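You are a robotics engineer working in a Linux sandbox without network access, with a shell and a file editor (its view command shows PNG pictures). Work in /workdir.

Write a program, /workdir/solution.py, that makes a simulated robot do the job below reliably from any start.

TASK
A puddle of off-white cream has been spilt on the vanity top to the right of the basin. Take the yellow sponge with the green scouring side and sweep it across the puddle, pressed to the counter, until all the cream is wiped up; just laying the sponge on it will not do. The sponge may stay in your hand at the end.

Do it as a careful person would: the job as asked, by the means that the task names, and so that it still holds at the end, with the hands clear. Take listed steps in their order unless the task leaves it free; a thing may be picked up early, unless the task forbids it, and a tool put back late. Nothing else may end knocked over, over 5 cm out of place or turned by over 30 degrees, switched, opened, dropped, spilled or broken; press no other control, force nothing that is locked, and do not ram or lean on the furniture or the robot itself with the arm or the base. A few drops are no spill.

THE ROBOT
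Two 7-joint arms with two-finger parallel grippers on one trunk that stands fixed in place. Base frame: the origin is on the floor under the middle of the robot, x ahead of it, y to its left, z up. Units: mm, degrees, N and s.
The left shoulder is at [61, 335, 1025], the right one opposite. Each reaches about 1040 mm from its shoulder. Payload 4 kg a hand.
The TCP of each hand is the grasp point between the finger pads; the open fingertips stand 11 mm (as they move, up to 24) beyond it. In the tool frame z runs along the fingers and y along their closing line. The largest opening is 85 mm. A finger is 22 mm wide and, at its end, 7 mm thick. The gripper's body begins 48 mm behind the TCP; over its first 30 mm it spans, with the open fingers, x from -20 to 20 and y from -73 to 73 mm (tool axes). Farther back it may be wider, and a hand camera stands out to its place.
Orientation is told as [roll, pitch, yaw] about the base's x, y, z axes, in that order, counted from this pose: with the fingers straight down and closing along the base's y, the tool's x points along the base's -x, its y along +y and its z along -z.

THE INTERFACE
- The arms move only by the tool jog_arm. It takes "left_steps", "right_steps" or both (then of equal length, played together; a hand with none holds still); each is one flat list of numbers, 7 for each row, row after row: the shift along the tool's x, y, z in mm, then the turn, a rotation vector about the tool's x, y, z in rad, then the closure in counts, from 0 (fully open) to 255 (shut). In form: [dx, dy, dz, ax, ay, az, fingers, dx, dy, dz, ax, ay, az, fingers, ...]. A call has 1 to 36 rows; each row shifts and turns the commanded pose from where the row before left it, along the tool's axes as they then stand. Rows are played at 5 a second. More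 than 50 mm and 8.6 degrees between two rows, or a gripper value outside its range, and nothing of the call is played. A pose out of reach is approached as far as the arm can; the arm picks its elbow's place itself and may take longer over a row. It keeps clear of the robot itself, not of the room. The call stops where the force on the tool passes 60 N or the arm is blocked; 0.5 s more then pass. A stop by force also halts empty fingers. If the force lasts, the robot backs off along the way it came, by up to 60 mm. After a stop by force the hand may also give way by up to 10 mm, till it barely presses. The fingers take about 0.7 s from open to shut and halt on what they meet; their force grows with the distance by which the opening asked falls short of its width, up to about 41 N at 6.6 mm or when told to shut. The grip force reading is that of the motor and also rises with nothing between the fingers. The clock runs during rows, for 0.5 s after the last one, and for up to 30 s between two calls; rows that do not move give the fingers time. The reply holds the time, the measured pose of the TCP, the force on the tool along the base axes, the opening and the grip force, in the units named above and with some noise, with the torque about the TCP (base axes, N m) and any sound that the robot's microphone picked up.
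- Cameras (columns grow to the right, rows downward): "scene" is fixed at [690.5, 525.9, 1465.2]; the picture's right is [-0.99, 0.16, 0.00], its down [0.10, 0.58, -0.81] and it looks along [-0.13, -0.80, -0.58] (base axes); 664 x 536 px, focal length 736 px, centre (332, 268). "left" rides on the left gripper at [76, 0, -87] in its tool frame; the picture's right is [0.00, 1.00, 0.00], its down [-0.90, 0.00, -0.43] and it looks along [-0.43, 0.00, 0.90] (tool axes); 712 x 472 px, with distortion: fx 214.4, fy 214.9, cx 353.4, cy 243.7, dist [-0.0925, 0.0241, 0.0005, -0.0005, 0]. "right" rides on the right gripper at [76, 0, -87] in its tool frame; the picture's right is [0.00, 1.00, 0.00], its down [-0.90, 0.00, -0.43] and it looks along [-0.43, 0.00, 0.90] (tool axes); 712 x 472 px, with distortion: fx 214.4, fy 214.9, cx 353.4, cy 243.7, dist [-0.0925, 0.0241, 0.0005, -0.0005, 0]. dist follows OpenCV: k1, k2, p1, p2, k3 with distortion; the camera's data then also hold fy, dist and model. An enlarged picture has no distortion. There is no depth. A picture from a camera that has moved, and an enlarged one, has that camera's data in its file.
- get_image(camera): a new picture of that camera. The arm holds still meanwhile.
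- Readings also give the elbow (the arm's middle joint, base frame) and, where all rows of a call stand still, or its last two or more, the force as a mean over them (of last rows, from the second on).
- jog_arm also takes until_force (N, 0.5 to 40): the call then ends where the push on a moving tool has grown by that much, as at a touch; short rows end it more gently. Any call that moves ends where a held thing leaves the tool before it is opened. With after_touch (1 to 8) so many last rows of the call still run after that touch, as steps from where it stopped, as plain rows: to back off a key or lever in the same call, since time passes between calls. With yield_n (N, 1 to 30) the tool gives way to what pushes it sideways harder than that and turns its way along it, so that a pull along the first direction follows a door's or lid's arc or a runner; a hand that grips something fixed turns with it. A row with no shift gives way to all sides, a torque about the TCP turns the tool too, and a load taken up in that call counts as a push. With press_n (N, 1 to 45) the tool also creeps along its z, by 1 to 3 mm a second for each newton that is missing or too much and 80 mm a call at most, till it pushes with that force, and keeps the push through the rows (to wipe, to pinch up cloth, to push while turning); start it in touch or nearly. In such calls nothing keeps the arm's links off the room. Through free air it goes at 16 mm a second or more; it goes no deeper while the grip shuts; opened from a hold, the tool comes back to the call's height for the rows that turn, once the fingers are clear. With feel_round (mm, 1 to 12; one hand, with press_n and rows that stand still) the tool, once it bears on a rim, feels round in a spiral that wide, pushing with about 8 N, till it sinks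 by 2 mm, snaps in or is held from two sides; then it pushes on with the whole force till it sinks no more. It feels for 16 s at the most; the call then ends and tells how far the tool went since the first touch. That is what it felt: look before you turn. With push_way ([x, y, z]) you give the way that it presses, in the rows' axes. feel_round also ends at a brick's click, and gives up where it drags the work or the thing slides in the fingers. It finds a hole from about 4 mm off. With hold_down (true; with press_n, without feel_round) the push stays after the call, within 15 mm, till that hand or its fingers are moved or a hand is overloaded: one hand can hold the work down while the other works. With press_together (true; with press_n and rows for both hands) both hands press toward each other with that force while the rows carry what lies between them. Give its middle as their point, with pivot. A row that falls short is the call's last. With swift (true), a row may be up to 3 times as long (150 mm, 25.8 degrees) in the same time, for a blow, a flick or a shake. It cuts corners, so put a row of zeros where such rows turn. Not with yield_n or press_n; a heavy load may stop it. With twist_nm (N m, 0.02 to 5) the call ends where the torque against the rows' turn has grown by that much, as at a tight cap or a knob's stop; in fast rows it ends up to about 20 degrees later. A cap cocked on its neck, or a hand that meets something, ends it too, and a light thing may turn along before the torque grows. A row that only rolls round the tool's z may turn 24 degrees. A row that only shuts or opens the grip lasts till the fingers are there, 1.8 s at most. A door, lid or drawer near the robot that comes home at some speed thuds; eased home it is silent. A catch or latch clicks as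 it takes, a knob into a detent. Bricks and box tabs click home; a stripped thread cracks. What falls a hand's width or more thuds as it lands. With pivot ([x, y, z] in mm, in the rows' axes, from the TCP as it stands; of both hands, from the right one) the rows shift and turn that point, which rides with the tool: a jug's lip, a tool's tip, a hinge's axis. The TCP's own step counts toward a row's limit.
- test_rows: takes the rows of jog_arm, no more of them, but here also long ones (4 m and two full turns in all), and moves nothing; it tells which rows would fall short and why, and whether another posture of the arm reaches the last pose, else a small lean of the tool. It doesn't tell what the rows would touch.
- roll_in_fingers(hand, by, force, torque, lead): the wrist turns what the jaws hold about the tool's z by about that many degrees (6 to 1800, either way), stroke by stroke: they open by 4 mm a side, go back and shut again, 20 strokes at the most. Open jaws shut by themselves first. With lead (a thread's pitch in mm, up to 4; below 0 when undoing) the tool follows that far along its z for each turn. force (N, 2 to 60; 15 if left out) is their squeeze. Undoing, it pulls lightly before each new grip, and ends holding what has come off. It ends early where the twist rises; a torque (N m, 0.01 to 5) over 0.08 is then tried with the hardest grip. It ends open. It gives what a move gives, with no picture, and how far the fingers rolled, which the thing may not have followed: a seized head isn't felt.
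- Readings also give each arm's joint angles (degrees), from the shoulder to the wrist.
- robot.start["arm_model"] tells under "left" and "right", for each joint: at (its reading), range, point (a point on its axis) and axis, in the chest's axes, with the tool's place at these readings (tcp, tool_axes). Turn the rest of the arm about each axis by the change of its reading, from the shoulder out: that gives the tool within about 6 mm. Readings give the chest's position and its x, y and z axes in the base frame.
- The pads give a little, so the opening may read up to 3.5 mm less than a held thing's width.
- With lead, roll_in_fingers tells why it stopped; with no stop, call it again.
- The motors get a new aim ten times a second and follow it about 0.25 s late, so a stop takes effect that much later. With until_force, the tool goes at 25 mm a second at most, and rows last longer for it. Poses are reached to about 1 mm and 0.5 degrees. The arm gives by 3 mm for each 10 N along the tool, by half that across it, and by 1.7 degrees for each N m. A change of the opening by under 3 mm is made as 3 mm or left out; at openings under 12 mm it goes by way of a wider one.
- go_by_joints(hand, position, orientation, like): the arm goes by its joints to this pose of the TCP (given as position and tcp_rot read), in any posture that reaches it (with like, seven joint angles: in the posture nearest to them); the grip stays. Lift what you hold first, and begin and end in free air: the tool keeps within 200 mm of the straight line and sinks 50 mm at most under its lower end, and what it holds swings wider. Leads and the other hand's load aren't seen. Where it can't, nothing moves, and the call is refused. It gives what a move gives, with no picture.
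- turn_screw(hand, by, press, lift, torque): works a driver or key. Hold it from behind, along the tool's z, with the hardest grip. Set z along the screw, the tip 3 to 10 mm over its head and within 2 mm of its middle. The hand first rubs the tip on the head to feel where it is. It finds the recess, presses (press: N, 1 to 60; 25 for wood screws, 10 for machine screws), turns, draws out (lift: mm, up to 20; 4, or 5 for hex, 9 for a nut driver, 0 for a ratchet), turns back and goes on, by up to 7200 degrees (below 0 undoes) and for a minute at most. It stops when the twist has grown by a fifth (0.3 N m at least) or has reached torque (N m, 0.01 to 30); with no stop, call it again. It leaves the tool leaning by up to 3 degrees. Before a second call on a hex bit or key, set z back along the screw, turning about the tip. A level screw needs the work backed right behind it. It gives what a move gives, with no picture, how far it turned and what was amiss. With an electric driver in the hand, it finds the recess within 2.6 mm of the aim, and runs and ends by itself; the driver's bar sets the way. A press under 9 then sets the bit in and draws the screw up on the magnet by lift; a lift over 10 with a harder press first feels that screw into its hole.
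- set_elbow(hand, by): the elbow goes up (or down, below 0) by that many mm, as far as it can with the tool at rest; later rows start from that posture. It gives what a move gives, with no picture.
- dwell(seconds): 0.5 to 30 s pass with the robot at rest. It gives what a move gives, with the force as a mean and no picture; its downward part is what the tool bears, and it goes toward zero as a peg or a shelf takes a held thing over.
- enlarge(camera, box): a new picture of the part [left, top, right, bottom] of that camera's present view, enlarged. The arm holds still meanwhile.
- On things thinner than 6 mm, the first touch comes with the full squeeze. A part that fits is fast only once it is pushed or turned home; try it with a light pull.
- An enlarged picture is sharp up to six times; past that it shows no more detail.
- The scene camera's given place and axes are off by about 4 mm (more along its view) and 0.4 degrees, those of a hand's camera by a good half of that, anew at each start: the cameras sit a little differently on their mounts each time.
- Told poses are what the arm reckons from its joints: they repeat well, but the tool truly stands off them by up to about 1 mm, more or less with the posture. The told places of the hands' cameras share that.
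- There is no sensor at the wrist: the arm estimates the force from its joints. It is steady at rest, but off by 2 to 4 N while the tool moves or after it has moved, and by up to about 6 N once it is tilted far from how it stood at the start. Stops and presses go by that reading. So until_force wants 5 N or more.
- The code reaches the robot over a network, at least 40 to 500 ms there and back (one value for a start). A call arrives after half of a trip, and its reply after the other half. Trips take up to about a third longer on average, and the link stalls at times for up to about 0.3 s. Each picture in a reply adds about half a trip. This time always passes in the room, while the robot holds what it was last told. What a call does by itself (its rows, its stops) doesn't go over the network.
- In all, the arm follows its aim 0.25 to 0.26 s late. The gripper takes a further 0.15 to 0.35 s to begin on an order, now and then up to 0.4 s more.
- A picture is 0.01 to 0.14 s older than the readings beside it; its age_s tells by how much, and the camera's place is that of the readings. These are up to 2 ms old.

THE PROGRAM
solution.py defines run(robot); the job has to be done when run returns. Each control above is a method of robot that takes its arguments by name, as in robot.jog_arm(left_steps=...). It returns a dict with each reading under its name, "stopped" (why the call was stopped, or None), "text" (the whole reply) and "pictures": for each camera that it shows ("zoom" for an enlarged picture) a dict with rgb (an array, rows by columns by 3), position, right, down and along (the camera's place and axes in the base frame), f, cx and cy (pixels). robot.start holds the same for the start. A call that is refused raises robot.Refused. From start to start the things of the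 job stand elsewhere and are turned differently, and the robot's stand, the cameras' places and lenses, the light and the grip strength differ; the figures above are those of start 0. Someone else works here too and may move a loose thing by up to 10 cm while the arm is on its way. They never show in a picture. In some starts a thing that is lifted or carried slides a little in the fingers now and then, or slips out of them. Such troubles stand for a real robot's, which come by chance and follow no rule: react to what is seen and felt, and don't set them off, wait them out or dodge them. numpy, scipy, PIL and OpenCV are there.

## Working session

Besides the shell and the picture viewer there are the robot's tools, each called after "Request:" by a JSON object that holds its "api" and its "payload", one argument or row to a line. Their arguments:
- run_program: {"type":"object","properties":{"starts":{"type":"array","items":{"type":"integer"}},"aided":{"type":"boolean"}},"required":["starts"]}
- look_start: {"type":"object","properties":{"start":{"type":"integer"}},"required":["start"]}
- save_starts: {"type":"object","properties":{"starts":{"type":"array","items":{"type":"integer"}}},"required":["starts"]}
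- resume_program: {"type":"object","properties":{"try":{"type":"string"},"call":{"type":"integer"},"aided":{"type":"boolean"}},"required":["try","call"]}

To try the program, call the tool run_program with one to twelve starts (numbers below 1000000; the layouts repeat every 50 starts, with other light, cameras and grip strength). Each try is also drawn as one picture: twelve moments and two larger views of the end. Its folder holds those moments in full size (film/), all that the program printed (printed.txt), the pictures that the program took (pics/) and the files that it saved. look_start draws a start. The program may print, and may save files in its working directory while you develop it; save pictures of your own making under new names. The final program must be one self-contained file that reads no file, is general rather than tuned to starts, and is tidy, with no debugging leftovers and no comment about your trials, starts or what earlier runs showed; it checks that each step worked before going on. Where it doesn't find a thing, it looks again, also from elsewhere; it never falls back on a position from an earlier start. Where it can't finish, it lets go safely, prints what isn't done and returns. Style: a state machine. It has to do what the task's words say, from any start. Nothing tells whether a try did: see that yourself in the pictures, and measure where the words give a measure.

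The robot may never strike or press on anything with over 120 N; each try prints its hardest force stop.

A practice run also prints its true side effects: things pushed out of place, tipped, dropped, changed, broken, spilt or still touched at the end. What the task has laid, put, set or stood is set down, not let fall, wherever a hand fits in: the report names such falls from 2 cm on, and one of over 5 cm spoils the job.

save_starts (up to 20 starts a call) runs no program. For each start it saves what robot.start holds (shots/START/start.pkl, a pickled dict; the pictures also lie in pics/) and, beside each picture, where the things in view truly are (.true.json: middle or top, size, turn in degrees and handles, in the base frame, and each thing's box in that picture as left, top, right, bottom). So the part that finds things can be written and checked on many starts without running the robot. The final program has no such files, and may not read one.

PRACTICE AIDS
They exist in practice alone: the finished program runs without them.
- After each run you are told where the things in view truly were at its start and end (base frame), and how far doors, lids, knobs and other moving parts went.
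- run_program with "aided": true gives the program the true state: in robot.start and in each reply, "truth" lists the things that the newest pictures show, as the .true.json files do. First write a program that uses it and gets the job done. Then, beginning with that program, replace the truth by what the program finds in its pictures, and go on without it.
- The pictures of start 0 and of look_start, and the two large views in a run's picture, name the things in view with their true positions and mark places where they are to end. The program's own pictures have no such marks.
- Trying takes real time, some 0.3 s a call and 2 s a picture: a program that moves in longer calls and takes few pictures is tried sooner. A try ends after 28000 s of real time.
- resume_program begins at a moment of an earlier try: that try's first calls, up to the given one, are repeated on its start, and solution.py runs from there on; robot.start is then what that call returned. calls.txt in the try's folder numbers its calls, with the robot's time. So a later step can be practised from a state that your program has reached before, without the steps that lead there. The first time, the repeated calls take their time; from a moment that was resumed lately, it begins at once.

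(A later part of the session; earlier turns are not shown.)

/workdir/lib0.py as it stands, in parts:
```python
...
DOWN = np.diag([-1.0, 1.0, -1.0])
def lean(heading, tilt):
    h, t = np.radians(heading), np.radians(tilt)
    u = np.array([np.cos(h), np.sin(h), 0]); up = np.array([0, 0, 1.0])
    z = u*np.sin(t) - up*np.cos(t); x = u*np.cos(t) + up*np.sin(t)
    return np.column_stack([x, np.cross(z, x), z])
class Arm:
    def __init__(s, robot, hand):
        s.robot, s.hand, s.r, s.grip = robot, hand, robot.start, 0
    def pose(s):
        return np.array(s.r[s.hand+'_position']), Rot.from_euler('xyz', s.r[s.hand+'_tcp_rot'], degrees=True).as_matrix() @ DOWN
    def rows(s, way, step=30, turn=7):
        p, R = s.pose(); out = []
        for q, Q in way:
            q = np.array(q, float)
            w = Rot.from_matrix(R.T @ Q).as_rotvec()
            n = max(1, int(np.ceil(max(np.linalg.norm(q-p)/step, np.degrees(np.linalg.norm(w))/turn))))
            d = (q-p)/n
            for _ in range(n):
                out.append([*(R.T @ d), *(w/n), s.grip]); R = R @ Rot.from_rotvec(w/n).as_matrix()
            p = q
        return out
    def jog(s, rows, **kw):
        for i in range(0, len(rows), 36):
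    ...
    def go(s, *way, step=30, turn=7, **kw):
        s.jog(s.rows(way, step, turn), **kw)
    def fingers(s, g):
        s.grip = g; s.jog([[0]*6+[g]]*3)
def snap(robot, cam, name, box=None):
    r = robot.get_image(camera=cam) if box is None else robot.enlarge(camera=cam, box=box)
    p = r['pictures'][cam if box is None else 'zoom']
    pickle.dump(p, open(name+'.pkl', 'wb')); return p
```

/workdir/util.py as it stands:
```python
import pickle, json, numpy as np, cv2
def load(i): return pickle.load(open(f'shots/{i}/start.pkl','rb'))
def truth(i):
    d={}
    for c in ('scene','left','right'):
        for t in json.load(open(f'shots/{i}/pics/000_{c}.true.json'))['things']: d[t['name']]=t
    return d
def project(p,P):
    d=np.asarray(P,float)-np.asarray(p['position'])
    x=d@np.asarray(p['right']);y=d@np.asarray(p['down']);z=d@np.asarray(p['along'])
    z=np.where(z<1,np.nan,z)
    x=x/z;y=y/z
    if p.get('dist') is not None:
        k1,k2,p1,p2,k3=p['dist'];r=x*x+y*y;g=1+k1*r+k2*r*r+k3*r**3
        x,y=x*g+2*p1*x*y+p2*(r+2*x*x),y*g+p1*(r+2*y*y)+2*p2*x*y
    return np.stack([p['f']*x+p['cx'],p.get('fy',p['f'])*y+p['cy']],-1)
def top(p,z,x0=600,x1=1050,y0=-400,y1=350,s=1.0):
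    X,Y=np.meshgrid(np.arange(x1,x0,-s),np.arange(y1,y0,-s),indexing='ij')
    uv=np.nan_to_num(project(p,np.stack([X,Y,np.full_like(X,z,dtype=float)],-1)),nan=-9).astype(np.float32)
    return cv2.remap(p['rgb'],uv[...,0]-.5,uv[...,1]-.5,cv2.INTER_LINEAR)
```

View /workdir/m0.png

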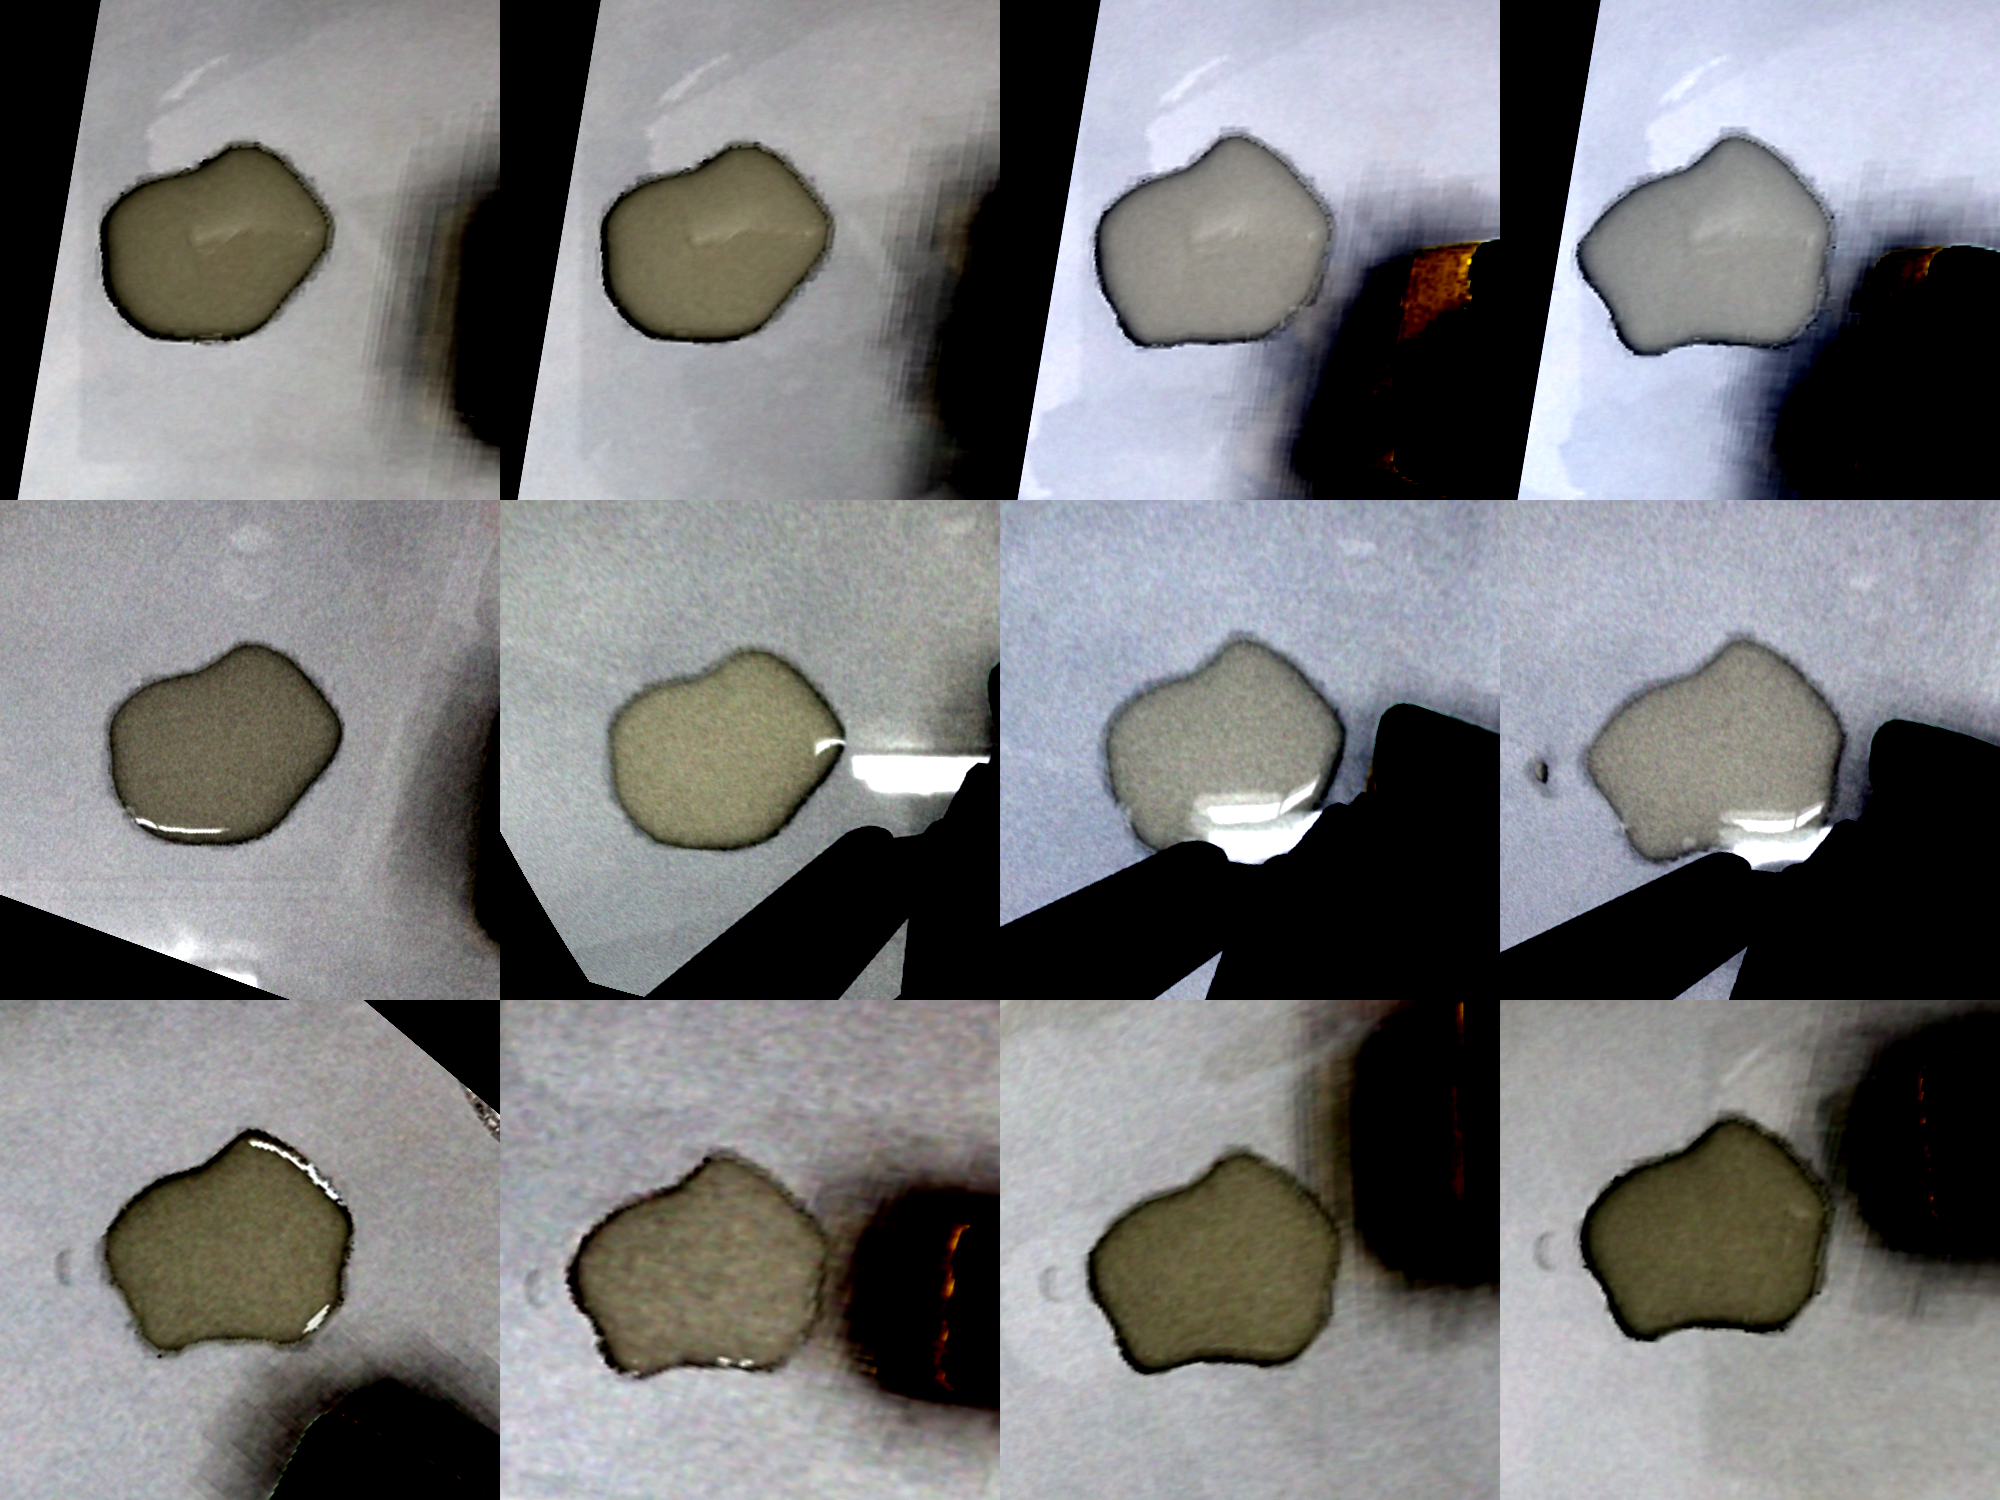

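```bash
cd /workdir; tail -5 runs/003_start0/calls.txt; cat lib0.py > solution.py; cat >> solution.py <<'E'
def run(robot):
    L = Arm(robot, 'left'); L.grip=130
    R = lean(-10,45)
    L.go(([720,-40,925], R),([775,-50,925], R))
    L.go(([775,-50,909], R),step=5)
    for k,y in enumerate((-10,30,70,110,150)):
        L.go(([775,y,909], R),step=10)
        snap(robot,'scene',f's{k}'); snap(robot,'left',f'l{k}')
    L.go(([775,150,935], R),([680,100,935], R))
    snap(robot,'scene','s5'); snap(robot,'left','l5'); snap(robot,'left','z5',[236,80,476,240])
E
```

```text
33 35.1 s dwell
34 35.9 s jog_arm
35 37.0 s dwell
36 37.1 s get_image
37 37.2 s get_image
```

Request:
{"api": "resume_program", "payload": {
  "try": "003_start0",
  "call": 37
}}

```text
start 0: the program ran to its end; ended at 50 s after 21 calls; force stops 0; side effects: none; picture: runs/004_start0/film.png
truly, at the start (base frame, mm): sponge middle [751.0, -101.0, 896.0]; makeup mirror head middle [788.0, -358.0, 1173.0], turned to 37.0 degrees (shut -20.0, open 200.0); mirror light knob middle [759.0, -315.0, 918.0], turned to 0.0 degrees (shut 0.0, open 90.0); mirror cord middle [691.0, -417.0, 887.0]; makeup mirror middle [788.0, -358.0, 1030.0], turned -146.0 degrees
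truly, at the end (base frame, mm): sponge middle [682.0, 105.0, 906.0]; pink lotion bottle middle [938.0, -114.0, 937.0], turned -96.0 degrees; pink lotion cap middle [938.0, -114.0, 998.0], turned -96.0 degrees; black body mist bottle middle [993.0, -60.0, 968.0], turned -102.0 degrees; paper towel roll middle [885.0, -200.0, 1021.0], turned 110.0 degrees; brow gel bottle middle [1022.0, -115.0, 927.0], turned -90.0 degrees; mouthwash bottle middle [1078.0, 19.0, 1009.0], turned -104.0 degrees; mirror light knob middle [759.0, -315.0, 918.0], turned to 0.0 degrees (shut 0.0, open 90.0); purple body mist bottle middle [1088.0, -63.0, 957.0], turned -60.0 degrees
truly, parts that move: makeup mirror head turns from -20 (shut) to 200 (open) degrees: 37 at the start, 37 to 37 on the way, 37 at the end; mirror light knob turns from 0 (shut) to 90 (open) degrees: 0 at the start, 0 to 0 on the way, 0 at the end; hair mist spray button slides from 0 (shut) to 5 (open) mm: -0 at the start, -0 to -0 on the way, -0 at the end; right vanity drawer slides from 0 (shut) to 360 (open) mm: 0 at the start, 0 to 0 on the way, 0 at the end; cold tap lever turns from 0 (shut) to 75 (open) degrees: 0 at the start, 0 to 0 on the way, 0 at the end; right basin door turns from 0 (shut) to 100 (open) degrees: 0 at the start, 0 to 0 on the way, 0 at the end
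left 38.9 [772.3, -48.9, 913.7] [-0.4, 44.2, 169.9] F [-5.2, 2.4, 6.0] T [-0.23, -0.1, -0.34] 43.1 7.2 [46.2, 53.0, 25.1, 67.6, -1.3, 21.6, -26.9] [297.9, 90.0, 1275.9] None []
left 39.9 [775.6, -49.4, 911.6] [-0.2, 45.1, 170.0] F [-5.5, 3.3, 9.6] T [-0.24, 0.19, -0.39] 43.1 7.2 [46.3, 53.4, 25.4, 67.9, -1.3, 20.1, -27.2] [299.1, 89.1, 1273.1] None []
left 41.2 [774.9, -15.1, 910.6] [0.2, 45.4, 169.9] F [-3.5, -0.6, 10.2] T [-0.51, -0.08, -0.33] 43.1 7.5 [43.0, 50.7, 22.8, 73.9, -0.8, 15.1, -24.1] [303.0, 110.8, 1289.9] None []
left 43.1 [775.8, 29.0, 909.7] [0.3, 45.2, 170.0] F [-2.4, -2.4, 9.8] T [-0.3, -0.09, -0.24] 43.1 7.5 [37.8, 47.9, 19.1, 79.0, 0.0, 11.3, -20.3] [310.9, 142.0, 1305.0] None []
left 44.9 [775.0, 69.6, 909.8] [0.2, 45.0, 170.0] F [-1.8, -0.7, 7.7] T [-0.57, -0.27, -0.46] 43.1 7.6 [32.5, 45.6, 15.3, 83.1, 1.1, 8.5, -16.9] [317.0, 173.1, 1318.1] None []
left 46.7 [774.9, 110.9, 909.3] [0.2, 45.0, 170.0] F [-2.9, -2.7, 8.1] T [-0.26, -0.28, -0.16] 43.1 8.0 [26.1, 43.7, 11.0, 86.5, 2.4, 5.9, -13.5] [324.0, 206.2, 1328.0] None []
left 48.3 [775.2, 149.8, 909.4] [-0.2, 45.0, 170.1] F [-3.4, -3.1, 10.4] T [-0.26, -0.08, -0.16] 43.1 7.9 [20.3, 42.4, 7.3, 89.1, 3.7, 4.1, -10.7] [328.0, 236.9, 1335.0] None []
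left 50.1 [679.3, 105.8, 928.2] [-0.7, 44.2, 170.1] F [-2.7, 1.7, 0.8] T [-0.14, -0.13, -0.15] 42.8 5.5 [39.6, 34.2, 21.5, 103.4, 0.8, 1.4, -17.3] [247.1, 182.9, 1372.0] None []
```

```bash
cd /workdir; cat >> util.py <<'E'
def sheet(run,names,cols=3,out='m0.png',w=712,h=536):
    ims=[]
    for n in names:
        im=pickle.load(open(f'runs/{run}/{n}.pkl','rb'))['rgb'];o=np.zeros((h,w,3),np.uint8);im=im[:h,:w];o[:im.shape[0],:im.shape[1]]=im
        cv2.putText(o,n,(5,20),0,.7,(255,0,0),2);ims.append(o)
    grid(ims,cols,out)
def grid(ims,cols,out='m0.png',scale=1):
    ims=list(ims)
    while len(ims)%cols: ims.append(ims[0]*0)
    im=np.vstack([np.hstack(ims[i:i+cols]) for i in range(0,len(ims),cols)])
    if scale!=1: im=cv2.resize(im,None,fx=scale,fy=scale,interpolation=cv2.INTER_AREA)
    cv2.imwrite(out,im[...,::-1])
def enh(im,g=4):
    m=np.median(im.reshape(-1,3)[im.reshape(-1,3).sum(1)>250],0);return np.clip((im-m)*g+150,0,255).astype(np.uint8)
E
python3 -c "
from util import *
sheet('004_start0',['l0','l1','l2','l3','l4','l5','s1','s4','z5'])"
```

```text
(no output)
```

View /workdir/m0.png

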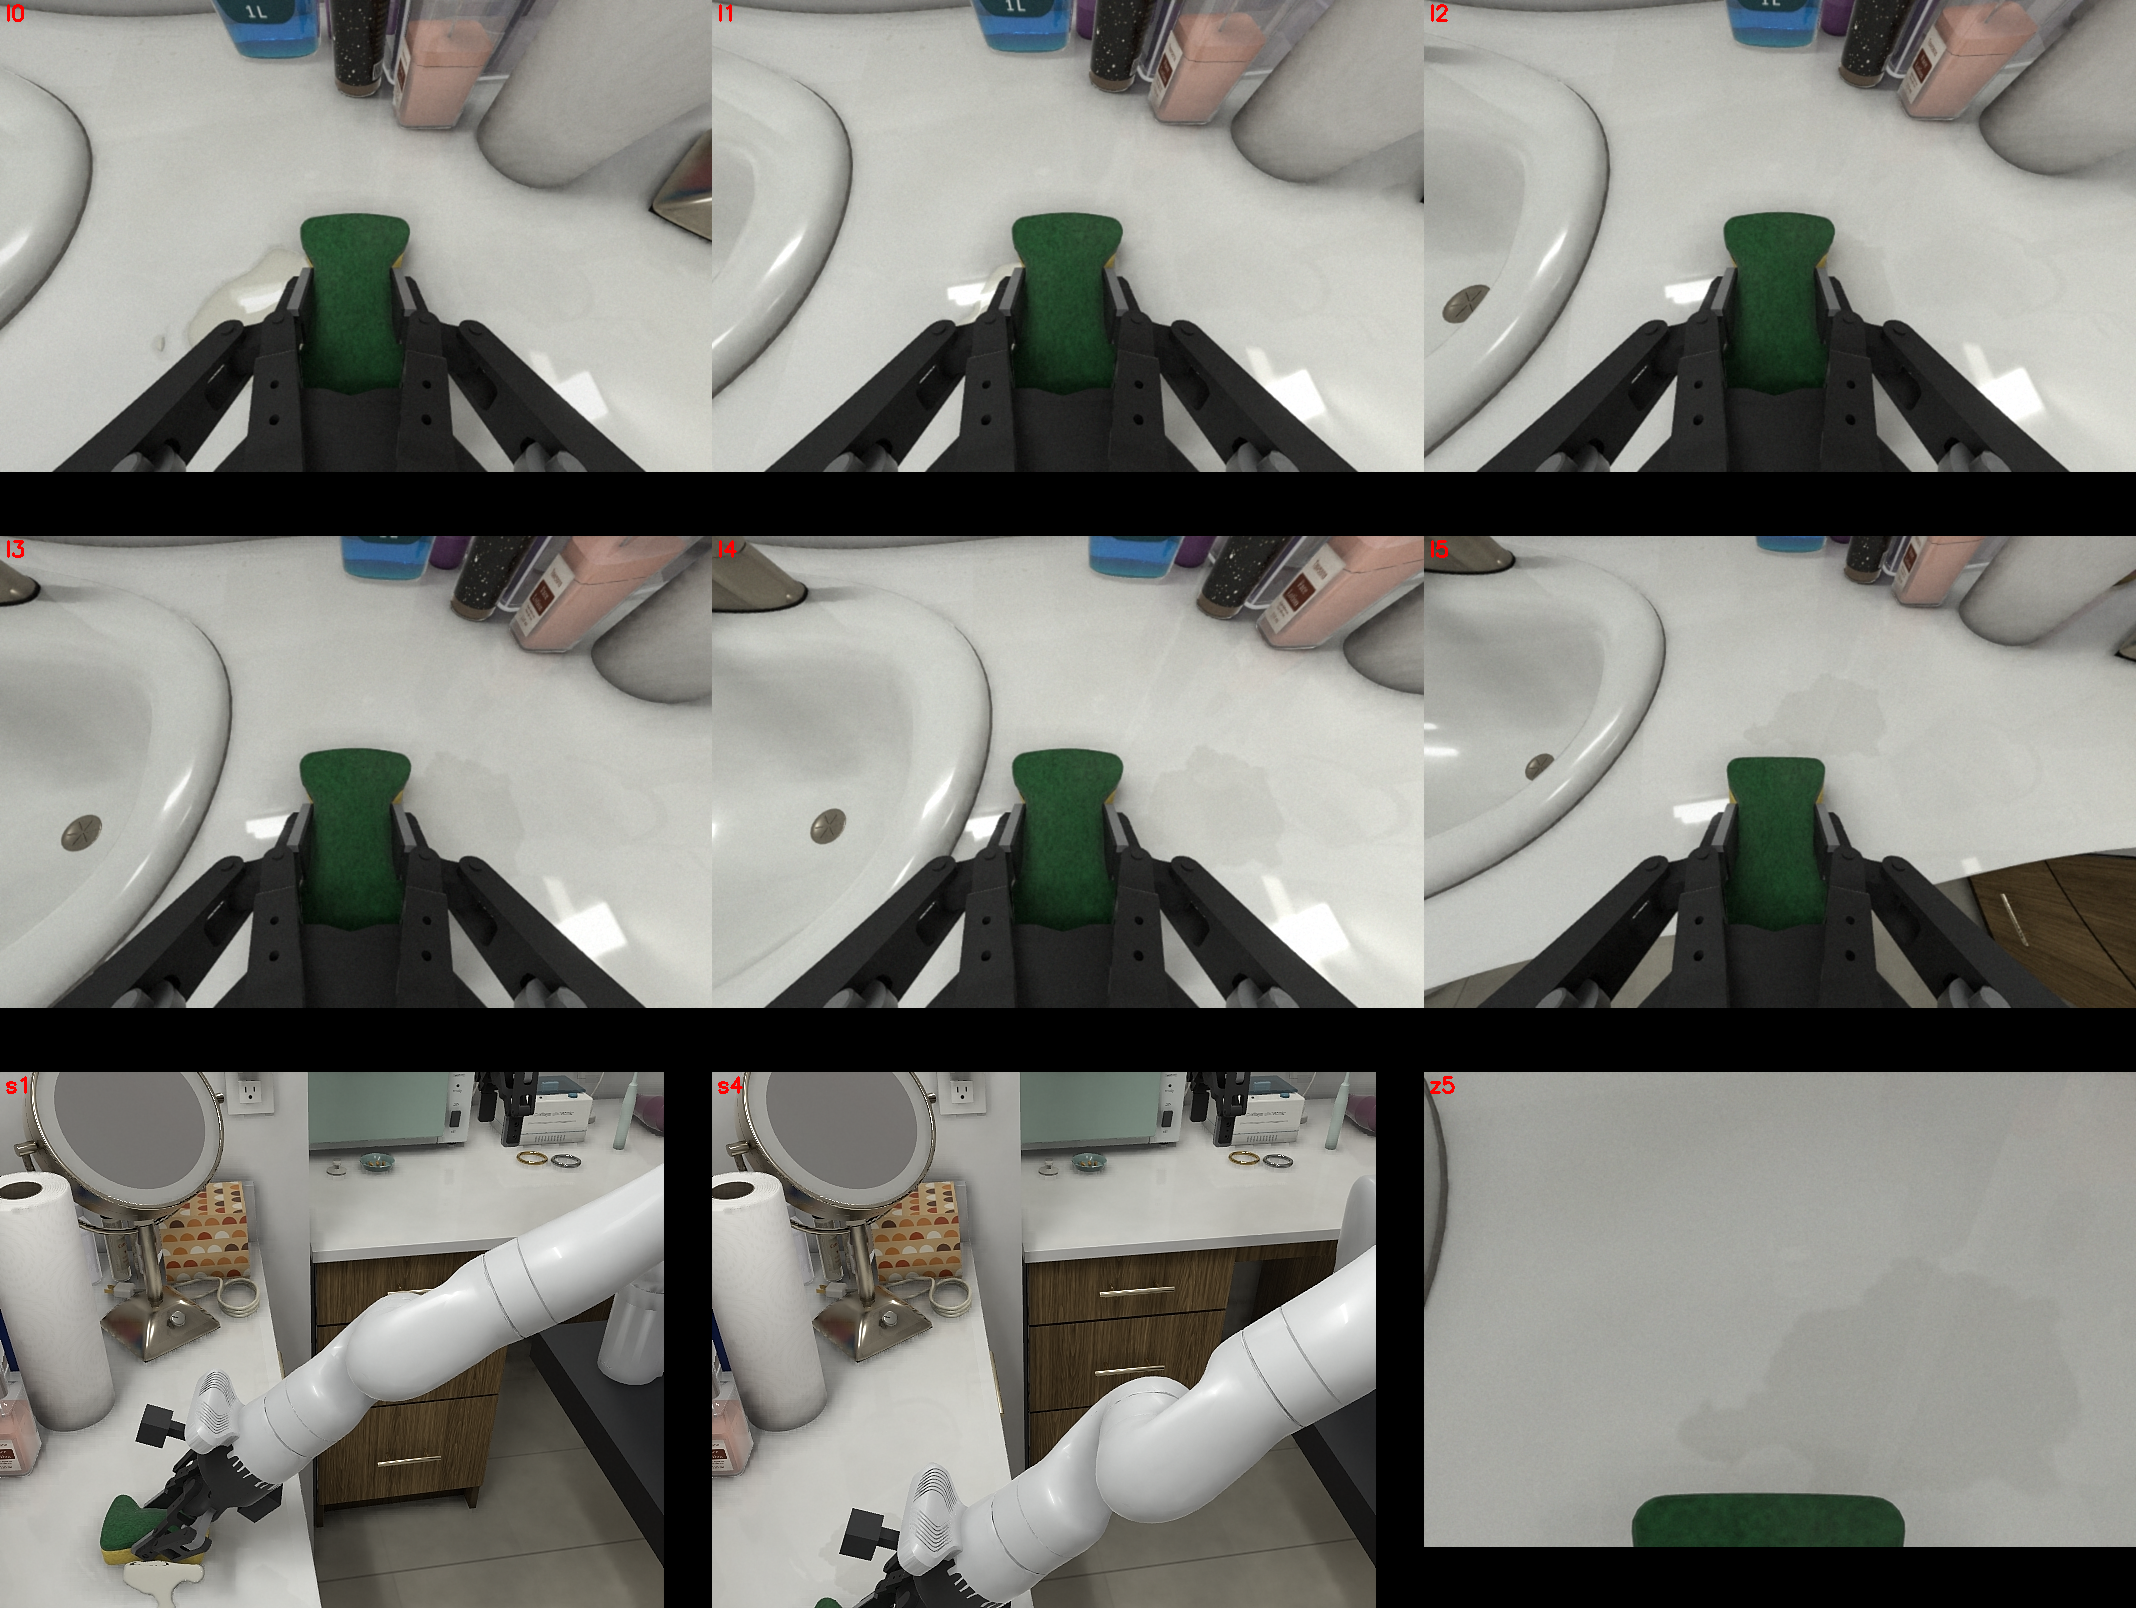

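```bash
cd /workdir; tail -2 runs/004_start0/calls.txt; python3 - <<'E'
s=open('lib0.py').read()
s=s.replace("s.robot, s.hand, s.r, s.grip = robot, hand, robot.start, 0","s.robot, s.hand, s.r, s.grip = robot, hand, robot.start, 0; s.cmd = s.pose()")
s=s.replace("p, R = s.pose(); out = []","p, R = s.cmd; out = []").replace("            p = q\n        return out","            p = q\n        s.cmd = (p, R)\n        return out")
open('lib0.py','w').write(s)
E
cat lib0.py > solution.py; cat >> solution.py <<'E'
def run(robot):
    L = Arm(robot, 'left'); L.grip=130
    R = lean(-10,45)
    L.go(([680,60,935], R))
    box=[236,80,476,240]
    snap(robot,'left','z0',box)
    robot.dwell(seconds=20)
    snap(robot,'left','z1',box)
    for k in (2,3):
        L.go(([775,110,925], R),([775,110,900], R),([775,-30,900], R),([775,110,900], R),([775,110,925], R),([680,60,935], R),step=12)
        snap(robot,'left',f'z{k}',box)
    robot.dwell(seconds=30);robot.dwell(seconds=30)
    snap(robot,'left','z4',box)
    R=lean(-70,45)
    L.go(([780,-40,930], R),([780,-40,911], R),step=15)
    L.fingers(0)
    L.go(([780,-40,970], R))
    snap(robot,'left','a0')
    R=lean(-20,50)
    L.grip=130
    L.go(([765,-35,970], R))
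    snap(robot,'left','a1')
    for z in (940,935,930,925,920):
        L.go(([765,-35,z], R),step=10)
    snap(robot,'left','a2');snap(robot,'scene','b2')
    R=lean(5,50)
    L.go(([705,-20,920], R),step=6,turn=3)
    snap(robot,'left','a3');snap(robot,'scene','b3')
    L.go(([705,-20,970], R))
    snap(robot,'left','a4')
E
```

```text
57 50.3 s get_image
58 50.4 s enlarge
```

Request:
{"api": "resume_program", "payload": {
  "try": "004_start0",
  "call": 58
}}

```text
start 0: the program ran to its end; ended at 173 s after 31 calls; force stops 0; side effects: none; picture: runs/005_start0/film.png
truly, at the start (base frame, mm): sponge middle [751.0, -101.0, 896.0]; makeup mirror head middle [788.0, -358.0, 1173.0], turned to 37.0 degrees (shut -20.0, open 200.0); mirror light knob middle [759.0, -315.0, 918.0], turned to 0.0 degrees (shut 0.0, open 90.0); mirror cord middle [691.0, -417.0, 887.0]; makeup mirror middle [788.0, -358.0, 1030.0], turned -146.0 degrees
truly, at the end (base frame, mm): sponge middle [774.0, -7.0, 896.0]; pink lotion cap middle [938.0, -114.0, 998.0], turned -96.0 degrees; pink lotion spray button middle [938.0, -114.0, 1006.0], slid to -0.0 (shut 0.0, open 5.0); pink lotion bottle middle [938.0, -114.0, 937.0], turned -96.0 degrees; paper towel roll middle [885.0, -200.0, 1021.0], turned 110.0 degrees; black body mist bottle middle [993.0, -60.0, 968.0], turned -102.0 degrees; mirror light knob middle [759.0, -315.0, 918.0], turned to 0.0 degrees (shut 0.0, open 90.0); brow gel cap middle [1022.0, -115.0, 975.0], turned -90.0 degrees; brow gel bottle middle [1022.0, -115.0, 927.0], turned -90.0 degrees; roll-on perfume cap middle [1005.0, -167.0, 983.0], turned -90.0 degrees; roll-on perfume bottle middle [1005.0, -167.0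, 929.0], turned -90.0 degrees; makeup mirror middle [788.0, -358.0, 1030.0], turned -146.0 degrees; hair mist bottle middle [1013.0, -201.0, 943.0], turned 110.0 degrees; mouthwash bottle middle [1078.0, 19.0, 1009.0], turned -104.0 degrees; eye wash box middle [956.0, -308.0, 936.0], turned -95.0 degrees; rose mist cap middle [914.0, -342.0, 992.0], turned -125.0 degrees
truly, parts that move: makeup mirror head turns from -20 (shut) to 200 (open) degrees: 37 at the start, 37 to 37 on the way, 37 at the end; mirror light knob turns from 0 (shut) to 90 (open) degrees: 0 at the start, 0 to 0 on the way, 0 at the end; right vanity drawer slides from 0 (shut) to 360 (open) mm: 0 at the start, 0 to 0 on the way, 0 at the end; right basin door turns from 0 (shut) to 100 (open) degrees: 0 at the start, 0 to 0 on the way, 0 at the end; pink lotion spray button slides from 0 (shut) to 5 (open) mm: -0 at the start, -0 to -0 on the way, -0 at the end; hair mist spray button slides from 0 (shut) to 5 (open) mm: -0 at the start, -0 to -0 on the way, -0 at the end
9] None []
left 83.0 [680.2, 60.2, 935.0] [0.1, 45.1, 170.0] F [-4.1, 3.1, 0.3] T [-0.27, -0.3, -0.36] 42.8 5.0 [46.5, 36.0, 25.7, 99.9, -1.9, 3.7, -19.2] [236.0, 153.1, 1363.0] None []
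left 90.9 [776.8, 103.9, 908.1] [0.8, 45.9, 170.1] F [-1.3, -3.0, 7.8] T [-0.23, -0.01, -0.17] 43.1 7.7 [26.6, 44.2, 11.1, 86.7, 0.2, 4.3, -11.8] [325.1, 203.2, 1326.2] None []
left 93.9 [680.2, 60.7, 935.0] [0.1, 45.1, 170.0] F [-2.1, 1.6, 1.7] T [-0.22, 0.0, -0.36] 42.8 5.4 [46.4, 36.0, 25.7, 100.0, -2.3, 3.6, -18.7] [236.0, 153.1, 1363.1] None []
left 158.3 [780.5, -40.0, 914.5] [-0.3, 45.2, 109.6] F [-4.0, 2.1, 4.6] T [-0.21, -0.33, 0.1] 43.1 6.7 [-1.7, 70.1, -55.8, 46.1, 18.4, 47.2, 50.5] [453.0, 350.1, 1173.1] None []
left 160.9 [780.2, -39.9, 915.8] [-0.3, 45.3, 109.5] F [-2.2, 3.1, 0.0] T [-0.32, -0.35, -0.25] 85.1 0.0 [-1.8, 70.0, -55.8, 46.2, 18.3, 47.2, 50.5] [452.8, 350.0, 1173.9] None []
left 161.9 [780.1, -40.0, 969.2] [-0.1, 44.7, 109.8] F [-2.4, 1.4, -0.3] T [-0.17, -0.37, 0.11] 85.1 0.1 [0.0, 66.5, -55.4, 41.1, 17.3, 53.9, 48.6] [444.0, 337.9, 1197.0] None []
left 164.2 [765.8, -33.6, 971.0] [-0.1, 50.1, 159.7] F [-1.3, 3.7, 2.5] T [-0.26, 0.05, -0.43] 41.2 0.1 [35.1, 43.4, 9.1, 77.6, 13.1, 10.2, -23.0] [300.1, 167.9, 1330.0] None []
left 165.5 [764.3, -35.5, 939.1] [-0.3, 49.9, 159.5] F [-2.1, 3.2, 0.5] T [-0.36, -0.06, -0.18] 41.2 0.1 [36.6, 45.9, 11.3, 79.4, 12.8, 6.2, -24.2] [306.1, 154.0, 1316.9] None []
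left 166.2 [765.0, -35.3, 934.9] [-0.3, 50.0, 159.6] F [-1.5, 1.6, 3.4] T [-0.16, 0.23, -0.38] 41.2 0.0 [36.7, 46.3, 11.5, 79.5, 12.7, 5.7, -24.3] [308.0, 152.2, 1315.1] None []
left 167.0 [765.1, -35.4, 931.3] [-0.3, 50.1, 159.6] F [-2.2, 2.6, 5.0] T [-0.19, 0.14, -0.27] 41.7 0.3 [36.9, 46.6, 11.8, 79.8, 12.6, 5.0, -24.4] [308.9, 149.9, 1313.1] None []
left 167.8 [765.2, -35.3, 927.5] [-0.3, 50.2, 159.6] F [-2.9, 3.6, 6.8] T [-0.31, 0.0, -0.32] 41.7 0.2 [37.0, 47.0, 12.1, 80.0, 12.5, 4.3, -24.6] [310.1, 149.0, 1310.7] None []
left 168.6 [765.8, -35.4, 925.0] [-0.2, 50.4, 159.6] F [-2.2, 4.4, 9.7] T [-0.29, 0.29, -0.4] 41.7 0.6 [37.2, 47.2, 12.4, 80.3, 12.4, 3.6, -24.7] [309.9, 147.1, 1308.9] None []
left 171.6 [705.5, -21.1, 924.0] [-0.1, 50.5, -175.4] F [-1.8, -0.6, 7.7] T [-0.03, 0.06, -0.37] 41.7 0.3 [67.9, 53.9, 48.9, 83.2, -1.0, 17.7, -50.7] [196.1, 14.9, 1269.1] None []
left 172.8 [704.4, -19.1, 969.6] [-0.4, 49.9, -175.4] F [-2.8, 2.3, 2.4] T [-0.33, 0.05, -0.49] 41.2 0.0 [67.6, 49.5, 48.8, 80.6, 0.1, 23.6, -48.3] [189.9, 34.1, 1295.0] None []
```

```bash
cd /workdir; python3 -c "
from util import *
ims=[enh(top(pickle.load(open(f'runs/005_start0/z{k}.pkl','rb')),880,700,880,-60,140,.5),6) for k in range(5)]
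grid(ims,5,'m1.png')
sheet('005_start0',['a0','a1','a2','b2','a3','a4'])"
```

```text
(no output)
```

View /workdir/m1.png

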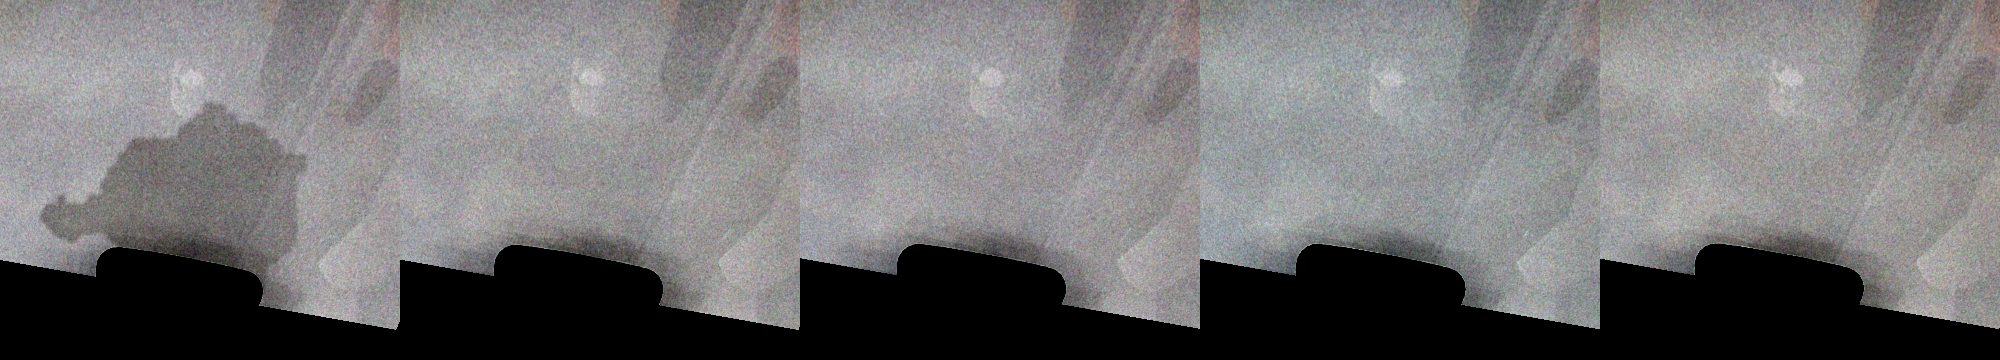

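View /workdir/m0.png

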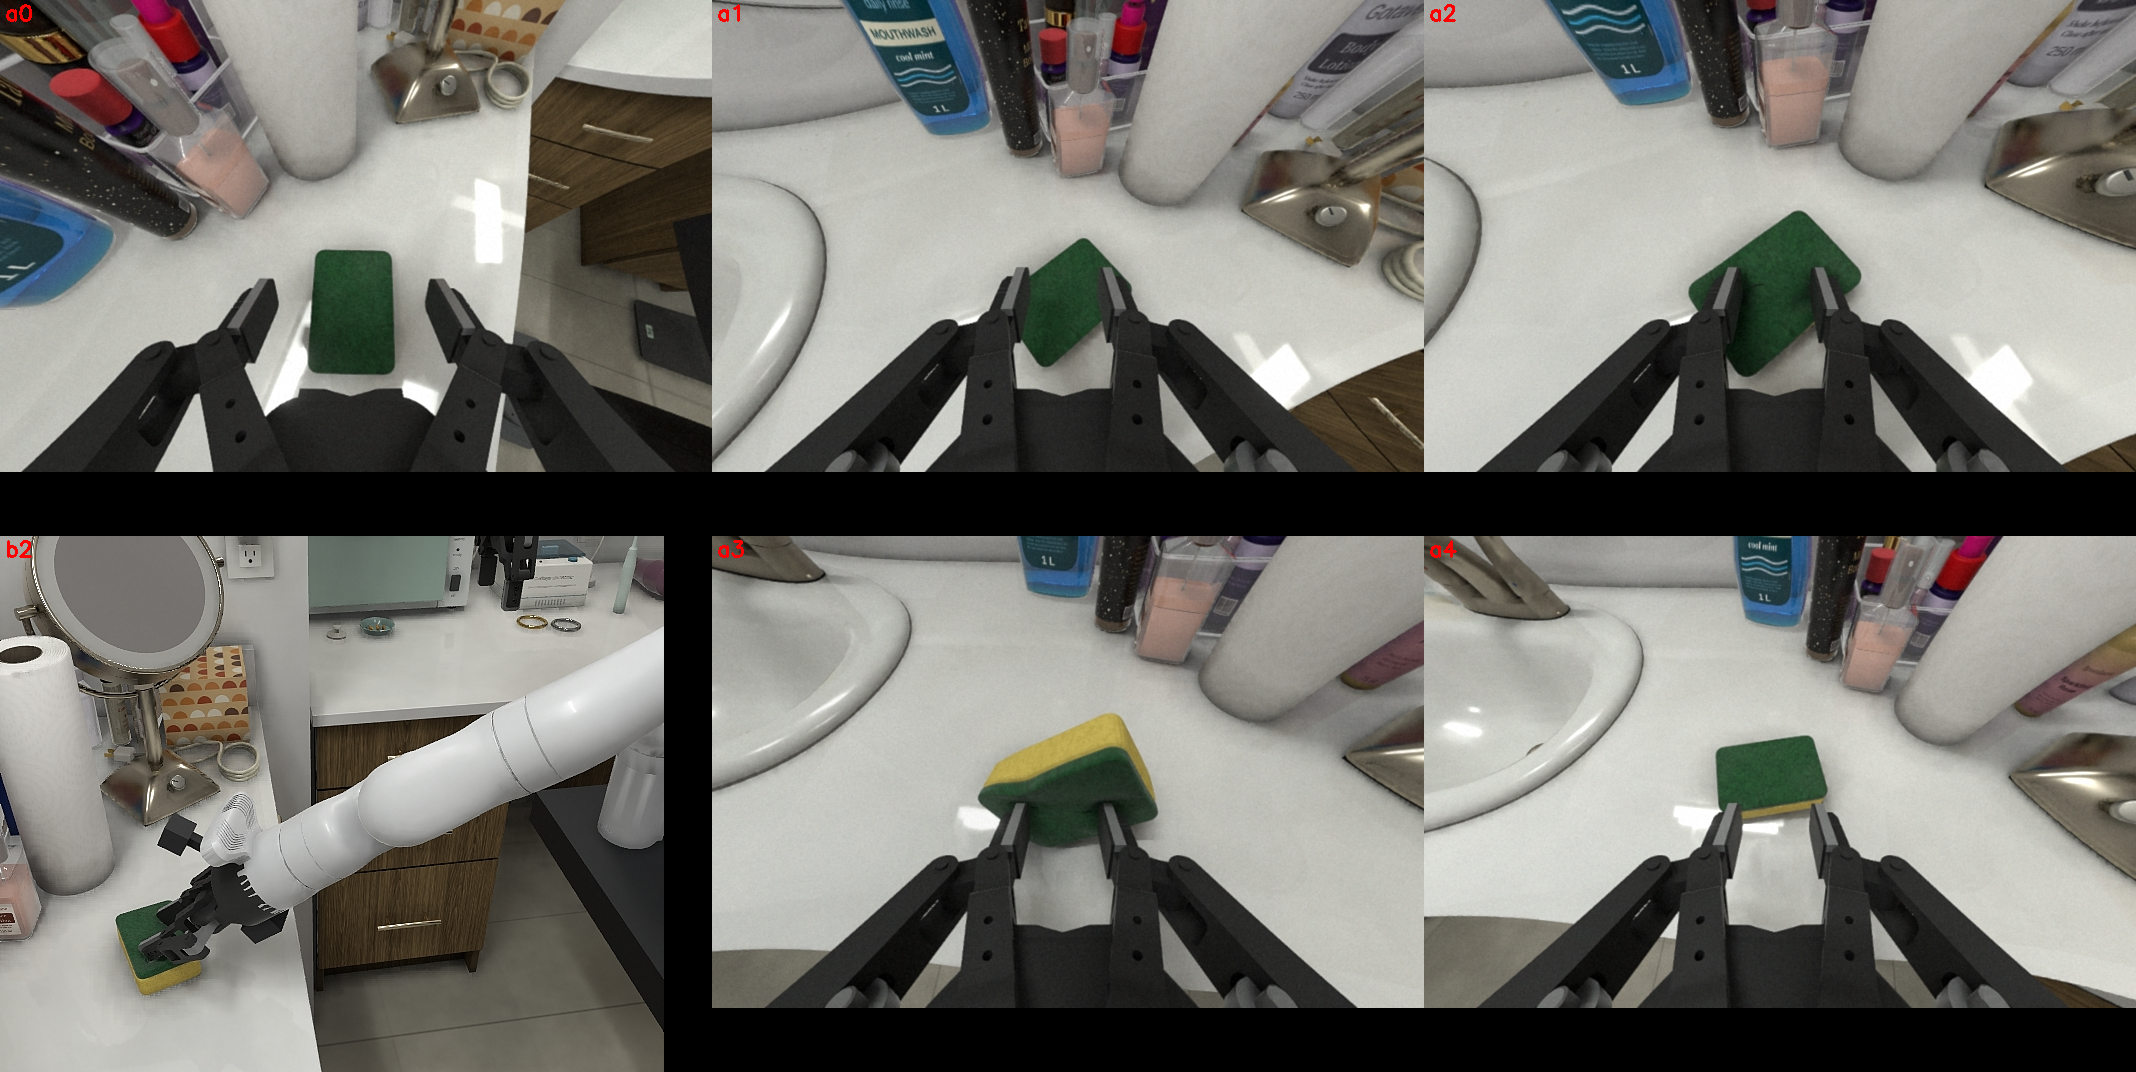

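```bash
cd /workdir; cat lib0.py > solution.py; cat >> solution.py <<'E'
def run(robot):
    L = Arm(robot, 'left'); Rr = Arm(robot, 'right')
    Rr.go(([330,-350,1150], DOWN))
    L.go(([500,170,1120], lean(-100,10)), ([650,140,1060], lean(-20,40)))
    snap(robot,'left','survey')
    R = lean(-13.5,50)
    L.go(([880,130,980], R))
    snap(robot,'left','pre')
    L.grip=255
    L.go(([900,130,970], R),([948,123,950], R),step=10)
    snap(robot,'left','a0')
    L.go(([948,123,922], R),step=7)
    snap(robot,'left','a1')
    L.go(([925,118,922], R),step=5)
    snap(robot,'left','a2')
    L.go(([902,108,922], R),step=5)
    snap(robot,'left','a3');snap(robot,'scene','b3')
    L.go(([902,108,950], R),([880,130,980], R))
    L.fingers(0)
    snap(robot,'left','a4')
E
```

```text
(no output)
```

Request:
{"api": "run_program", "payload": {
  "starts": [14]
}}

```text
start 14: the program ran to its end; ended at 24 s after 17 calls; force stops 0; side effects: sponge was laid on the spill, not wiped over it; picture: runs/006_start14/film.png
truly, at the start (base frame, mm): sponge middle [944.0, 86.0, 896.0]; makeup mirror head middle [838.0, -258.0, 1173.0], turned to 37.0 degrees (shut -20.0, open 200.0); mirror cord middle [741.0, -317.0, 887.0]; night light middle [679.0, -482.0, 1218.0], turned 180.0 degrees; mirror light knob middle [809.0, -215.0, 918.0], turned to 0.0 degrees (shut 0.0, open 90.0)
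truly, at the end (base frame, mm): sponge middle [898.0, 73.0, 896.0]; pink lotion cap middle [988.0, -14.0, 998.0], turned -96.0 degrees; pink lotion spray button middle [988.0, -14.0, 1006.0], slid to -0.0 (shut 0.0, open 5.0); black body mist bottle middle [1043.0, 40.0, 968.0], turned -102.0 degrees; pink lotion bottle middle [988.0, -14.0, 937.0], turned -96.0 degrees; black body mist spray button middle [1043.0, 40.0, 1068.0], slid to -0.0 (shut 0.0, open 5.0); black body mist cap middle [1043.0, 40.0, 1062.0], turned -102.0 degrees; paper towel roll middle [935.0, -100.0, 1021.0], turned 110.0 degrees; brow gel cap middle [1072.0, -15.0, 975.0], turned -90.0 degrees; brow gel bottle middle [1072.0, -15.0, 927.0], turned -90.0 degrees; mouthwash bottle middle [1128.0, 119.0, 1009.0], turned -104.0 degrees; roll-on perfume cap middle [1055.0, -67.0, 983.0], turned -90.0 degrees; roll-on perfume bottle middle [1055.0, -67.0, 929.0], turned -90.0 degrees; purple body mist bottle middle [1138.0, 37.0, 957.0], turned -60.0 degrees; purple body mist cap middle [1138.0, 37.0, 1040.0], turned -60.0 degrees; mouthwash cap middle [1128.0, 119.0, 1128.0], turned -104.0 degrees
truly, parts that move: makeup mirror head turns from -20 (shut) to 200 (open) degrees: 37 at the start, 37 to 37 on the way, 37 at the end; mirror light knob turns from 0 (shut) to 90 (open) degrees: 0 at the start, 0 to 0 on the way, 0 at the end; pink lotion spray button slides from 0 (shut) to 5 (open) mm: -0 at the start, -0 to -0 on the way, -0 at the end; black body mist spray button slides from 0 (shut) to 5 (open) mm: -0 at the start, -0 to -0 on the way, -0 at the end
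right 3.3 [329.6, -350.0, 1150.0] [0.1, -0.1, 0.1] F [-0.4, 1.7, -0.5] T [-0.17, 0.04, -0.01] 85.1 0.1 [45.4, -9.9, 40.7, 94.1, 6.3, 93.4, 175.3] [17.3, -383.2, 1439.9] None []
left 9.0 [650.2, 139.8, 1059.7] [0.4, 39.8, 160.1] F [-2.9, -0.3, 0.1] T [-0.12, -0.33, 0.22] 85.1 0.1 [17.0, 18.6, 0.7, 95.1, -6.2, 26.7, 8.1] [189.9, 296.0, 1424.0] None []
left 11.7 [879.7, 129.6, 979.8] [0.2, 49.9, 166.4] F [-0.9, -1.3, 0.2] T [0.26, 0.04, 0.2] 85.1 0.2 [15.0, 48.9, 3.1, 64.0, -7.3, 17.3, 5.6] [368.0, 253.0, 1301.0] None []
left 14.5 [947.8, 123.3, 949.4] [0.2, 49.9, 166.5] F [-3.0, -1.0, 0.2] T [0.11, -0.13, 0.21] 0.0 28.0 [13.8, 61.4, 3.5, 42.7, -7.4, 26.1, 5.2] [420.0, 247.0, 1226.1] None []
left 16.2 [948.2, 123.3, 925.8] [0.2, 50.3, 166.4] F [-1.2, 0.7, 0.8] T [-0.14, -0.33, 0.18] 0.0 24.8 [13.7, 62.7, 3.0, 44.7, -7.5, 22.4, 5.7] [424.9, 246.9, 1218.1] None []
left 18.0 [926.4, 118.4, 925.9] [0.1, 50.4, 166.5] F [-0.1, 0.1, 4.8] T [0.07, 0.0, 0.09] 0.0 25.3 [14.9, 59.2, 3.3, 52.6, -7.4, 17.9, 5.0] [411.1, 242.1, 1240.1] None []
left 20.1 [903.6, 108.9, 925.7] [0.1, 50.4, 166.4] F [0.2, 1.2, 4.4] T [-0.03, 0.04, 0.06] 0.0 25.2 [16.7, 56.2, 4.3, 59.4, -7.3, 14.1, 3.9] [396.9, 234.0, 1258.2] None []
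left 21.9 [879.7, 130.6, 979.6] [0.2, 50.0, 166.4] F [-3.0, 0.2, 2.7] T [-0.03, 0.01, 0.13] 0.0 27.9 [14.8, 48.9, 2.8, 64.1, -6.9, 17.2, 5.4] [367.9, 254.1, 1301.1] None []
left 24.1 [879.7, 130.3, 980.0] [0.2, 50.0, 166.5] F [-3.2, 0.1, 2.6] T [0.0, 0.02, 0.12] 84.7 0.1 [14.8, 48.9, 2.9, 64.0, -6.9, 17.3, 5.4] [367.9, 254.1, 1301.1] None []
```

```bash
cd /workdir; python3 -c "
from util import *
import glob
sheet(sorted(glob.glob('runs/*_start14'))[-1][5:],['survey','pre','a1','a2','a3','a4'])"
```

```text
(no output)
```

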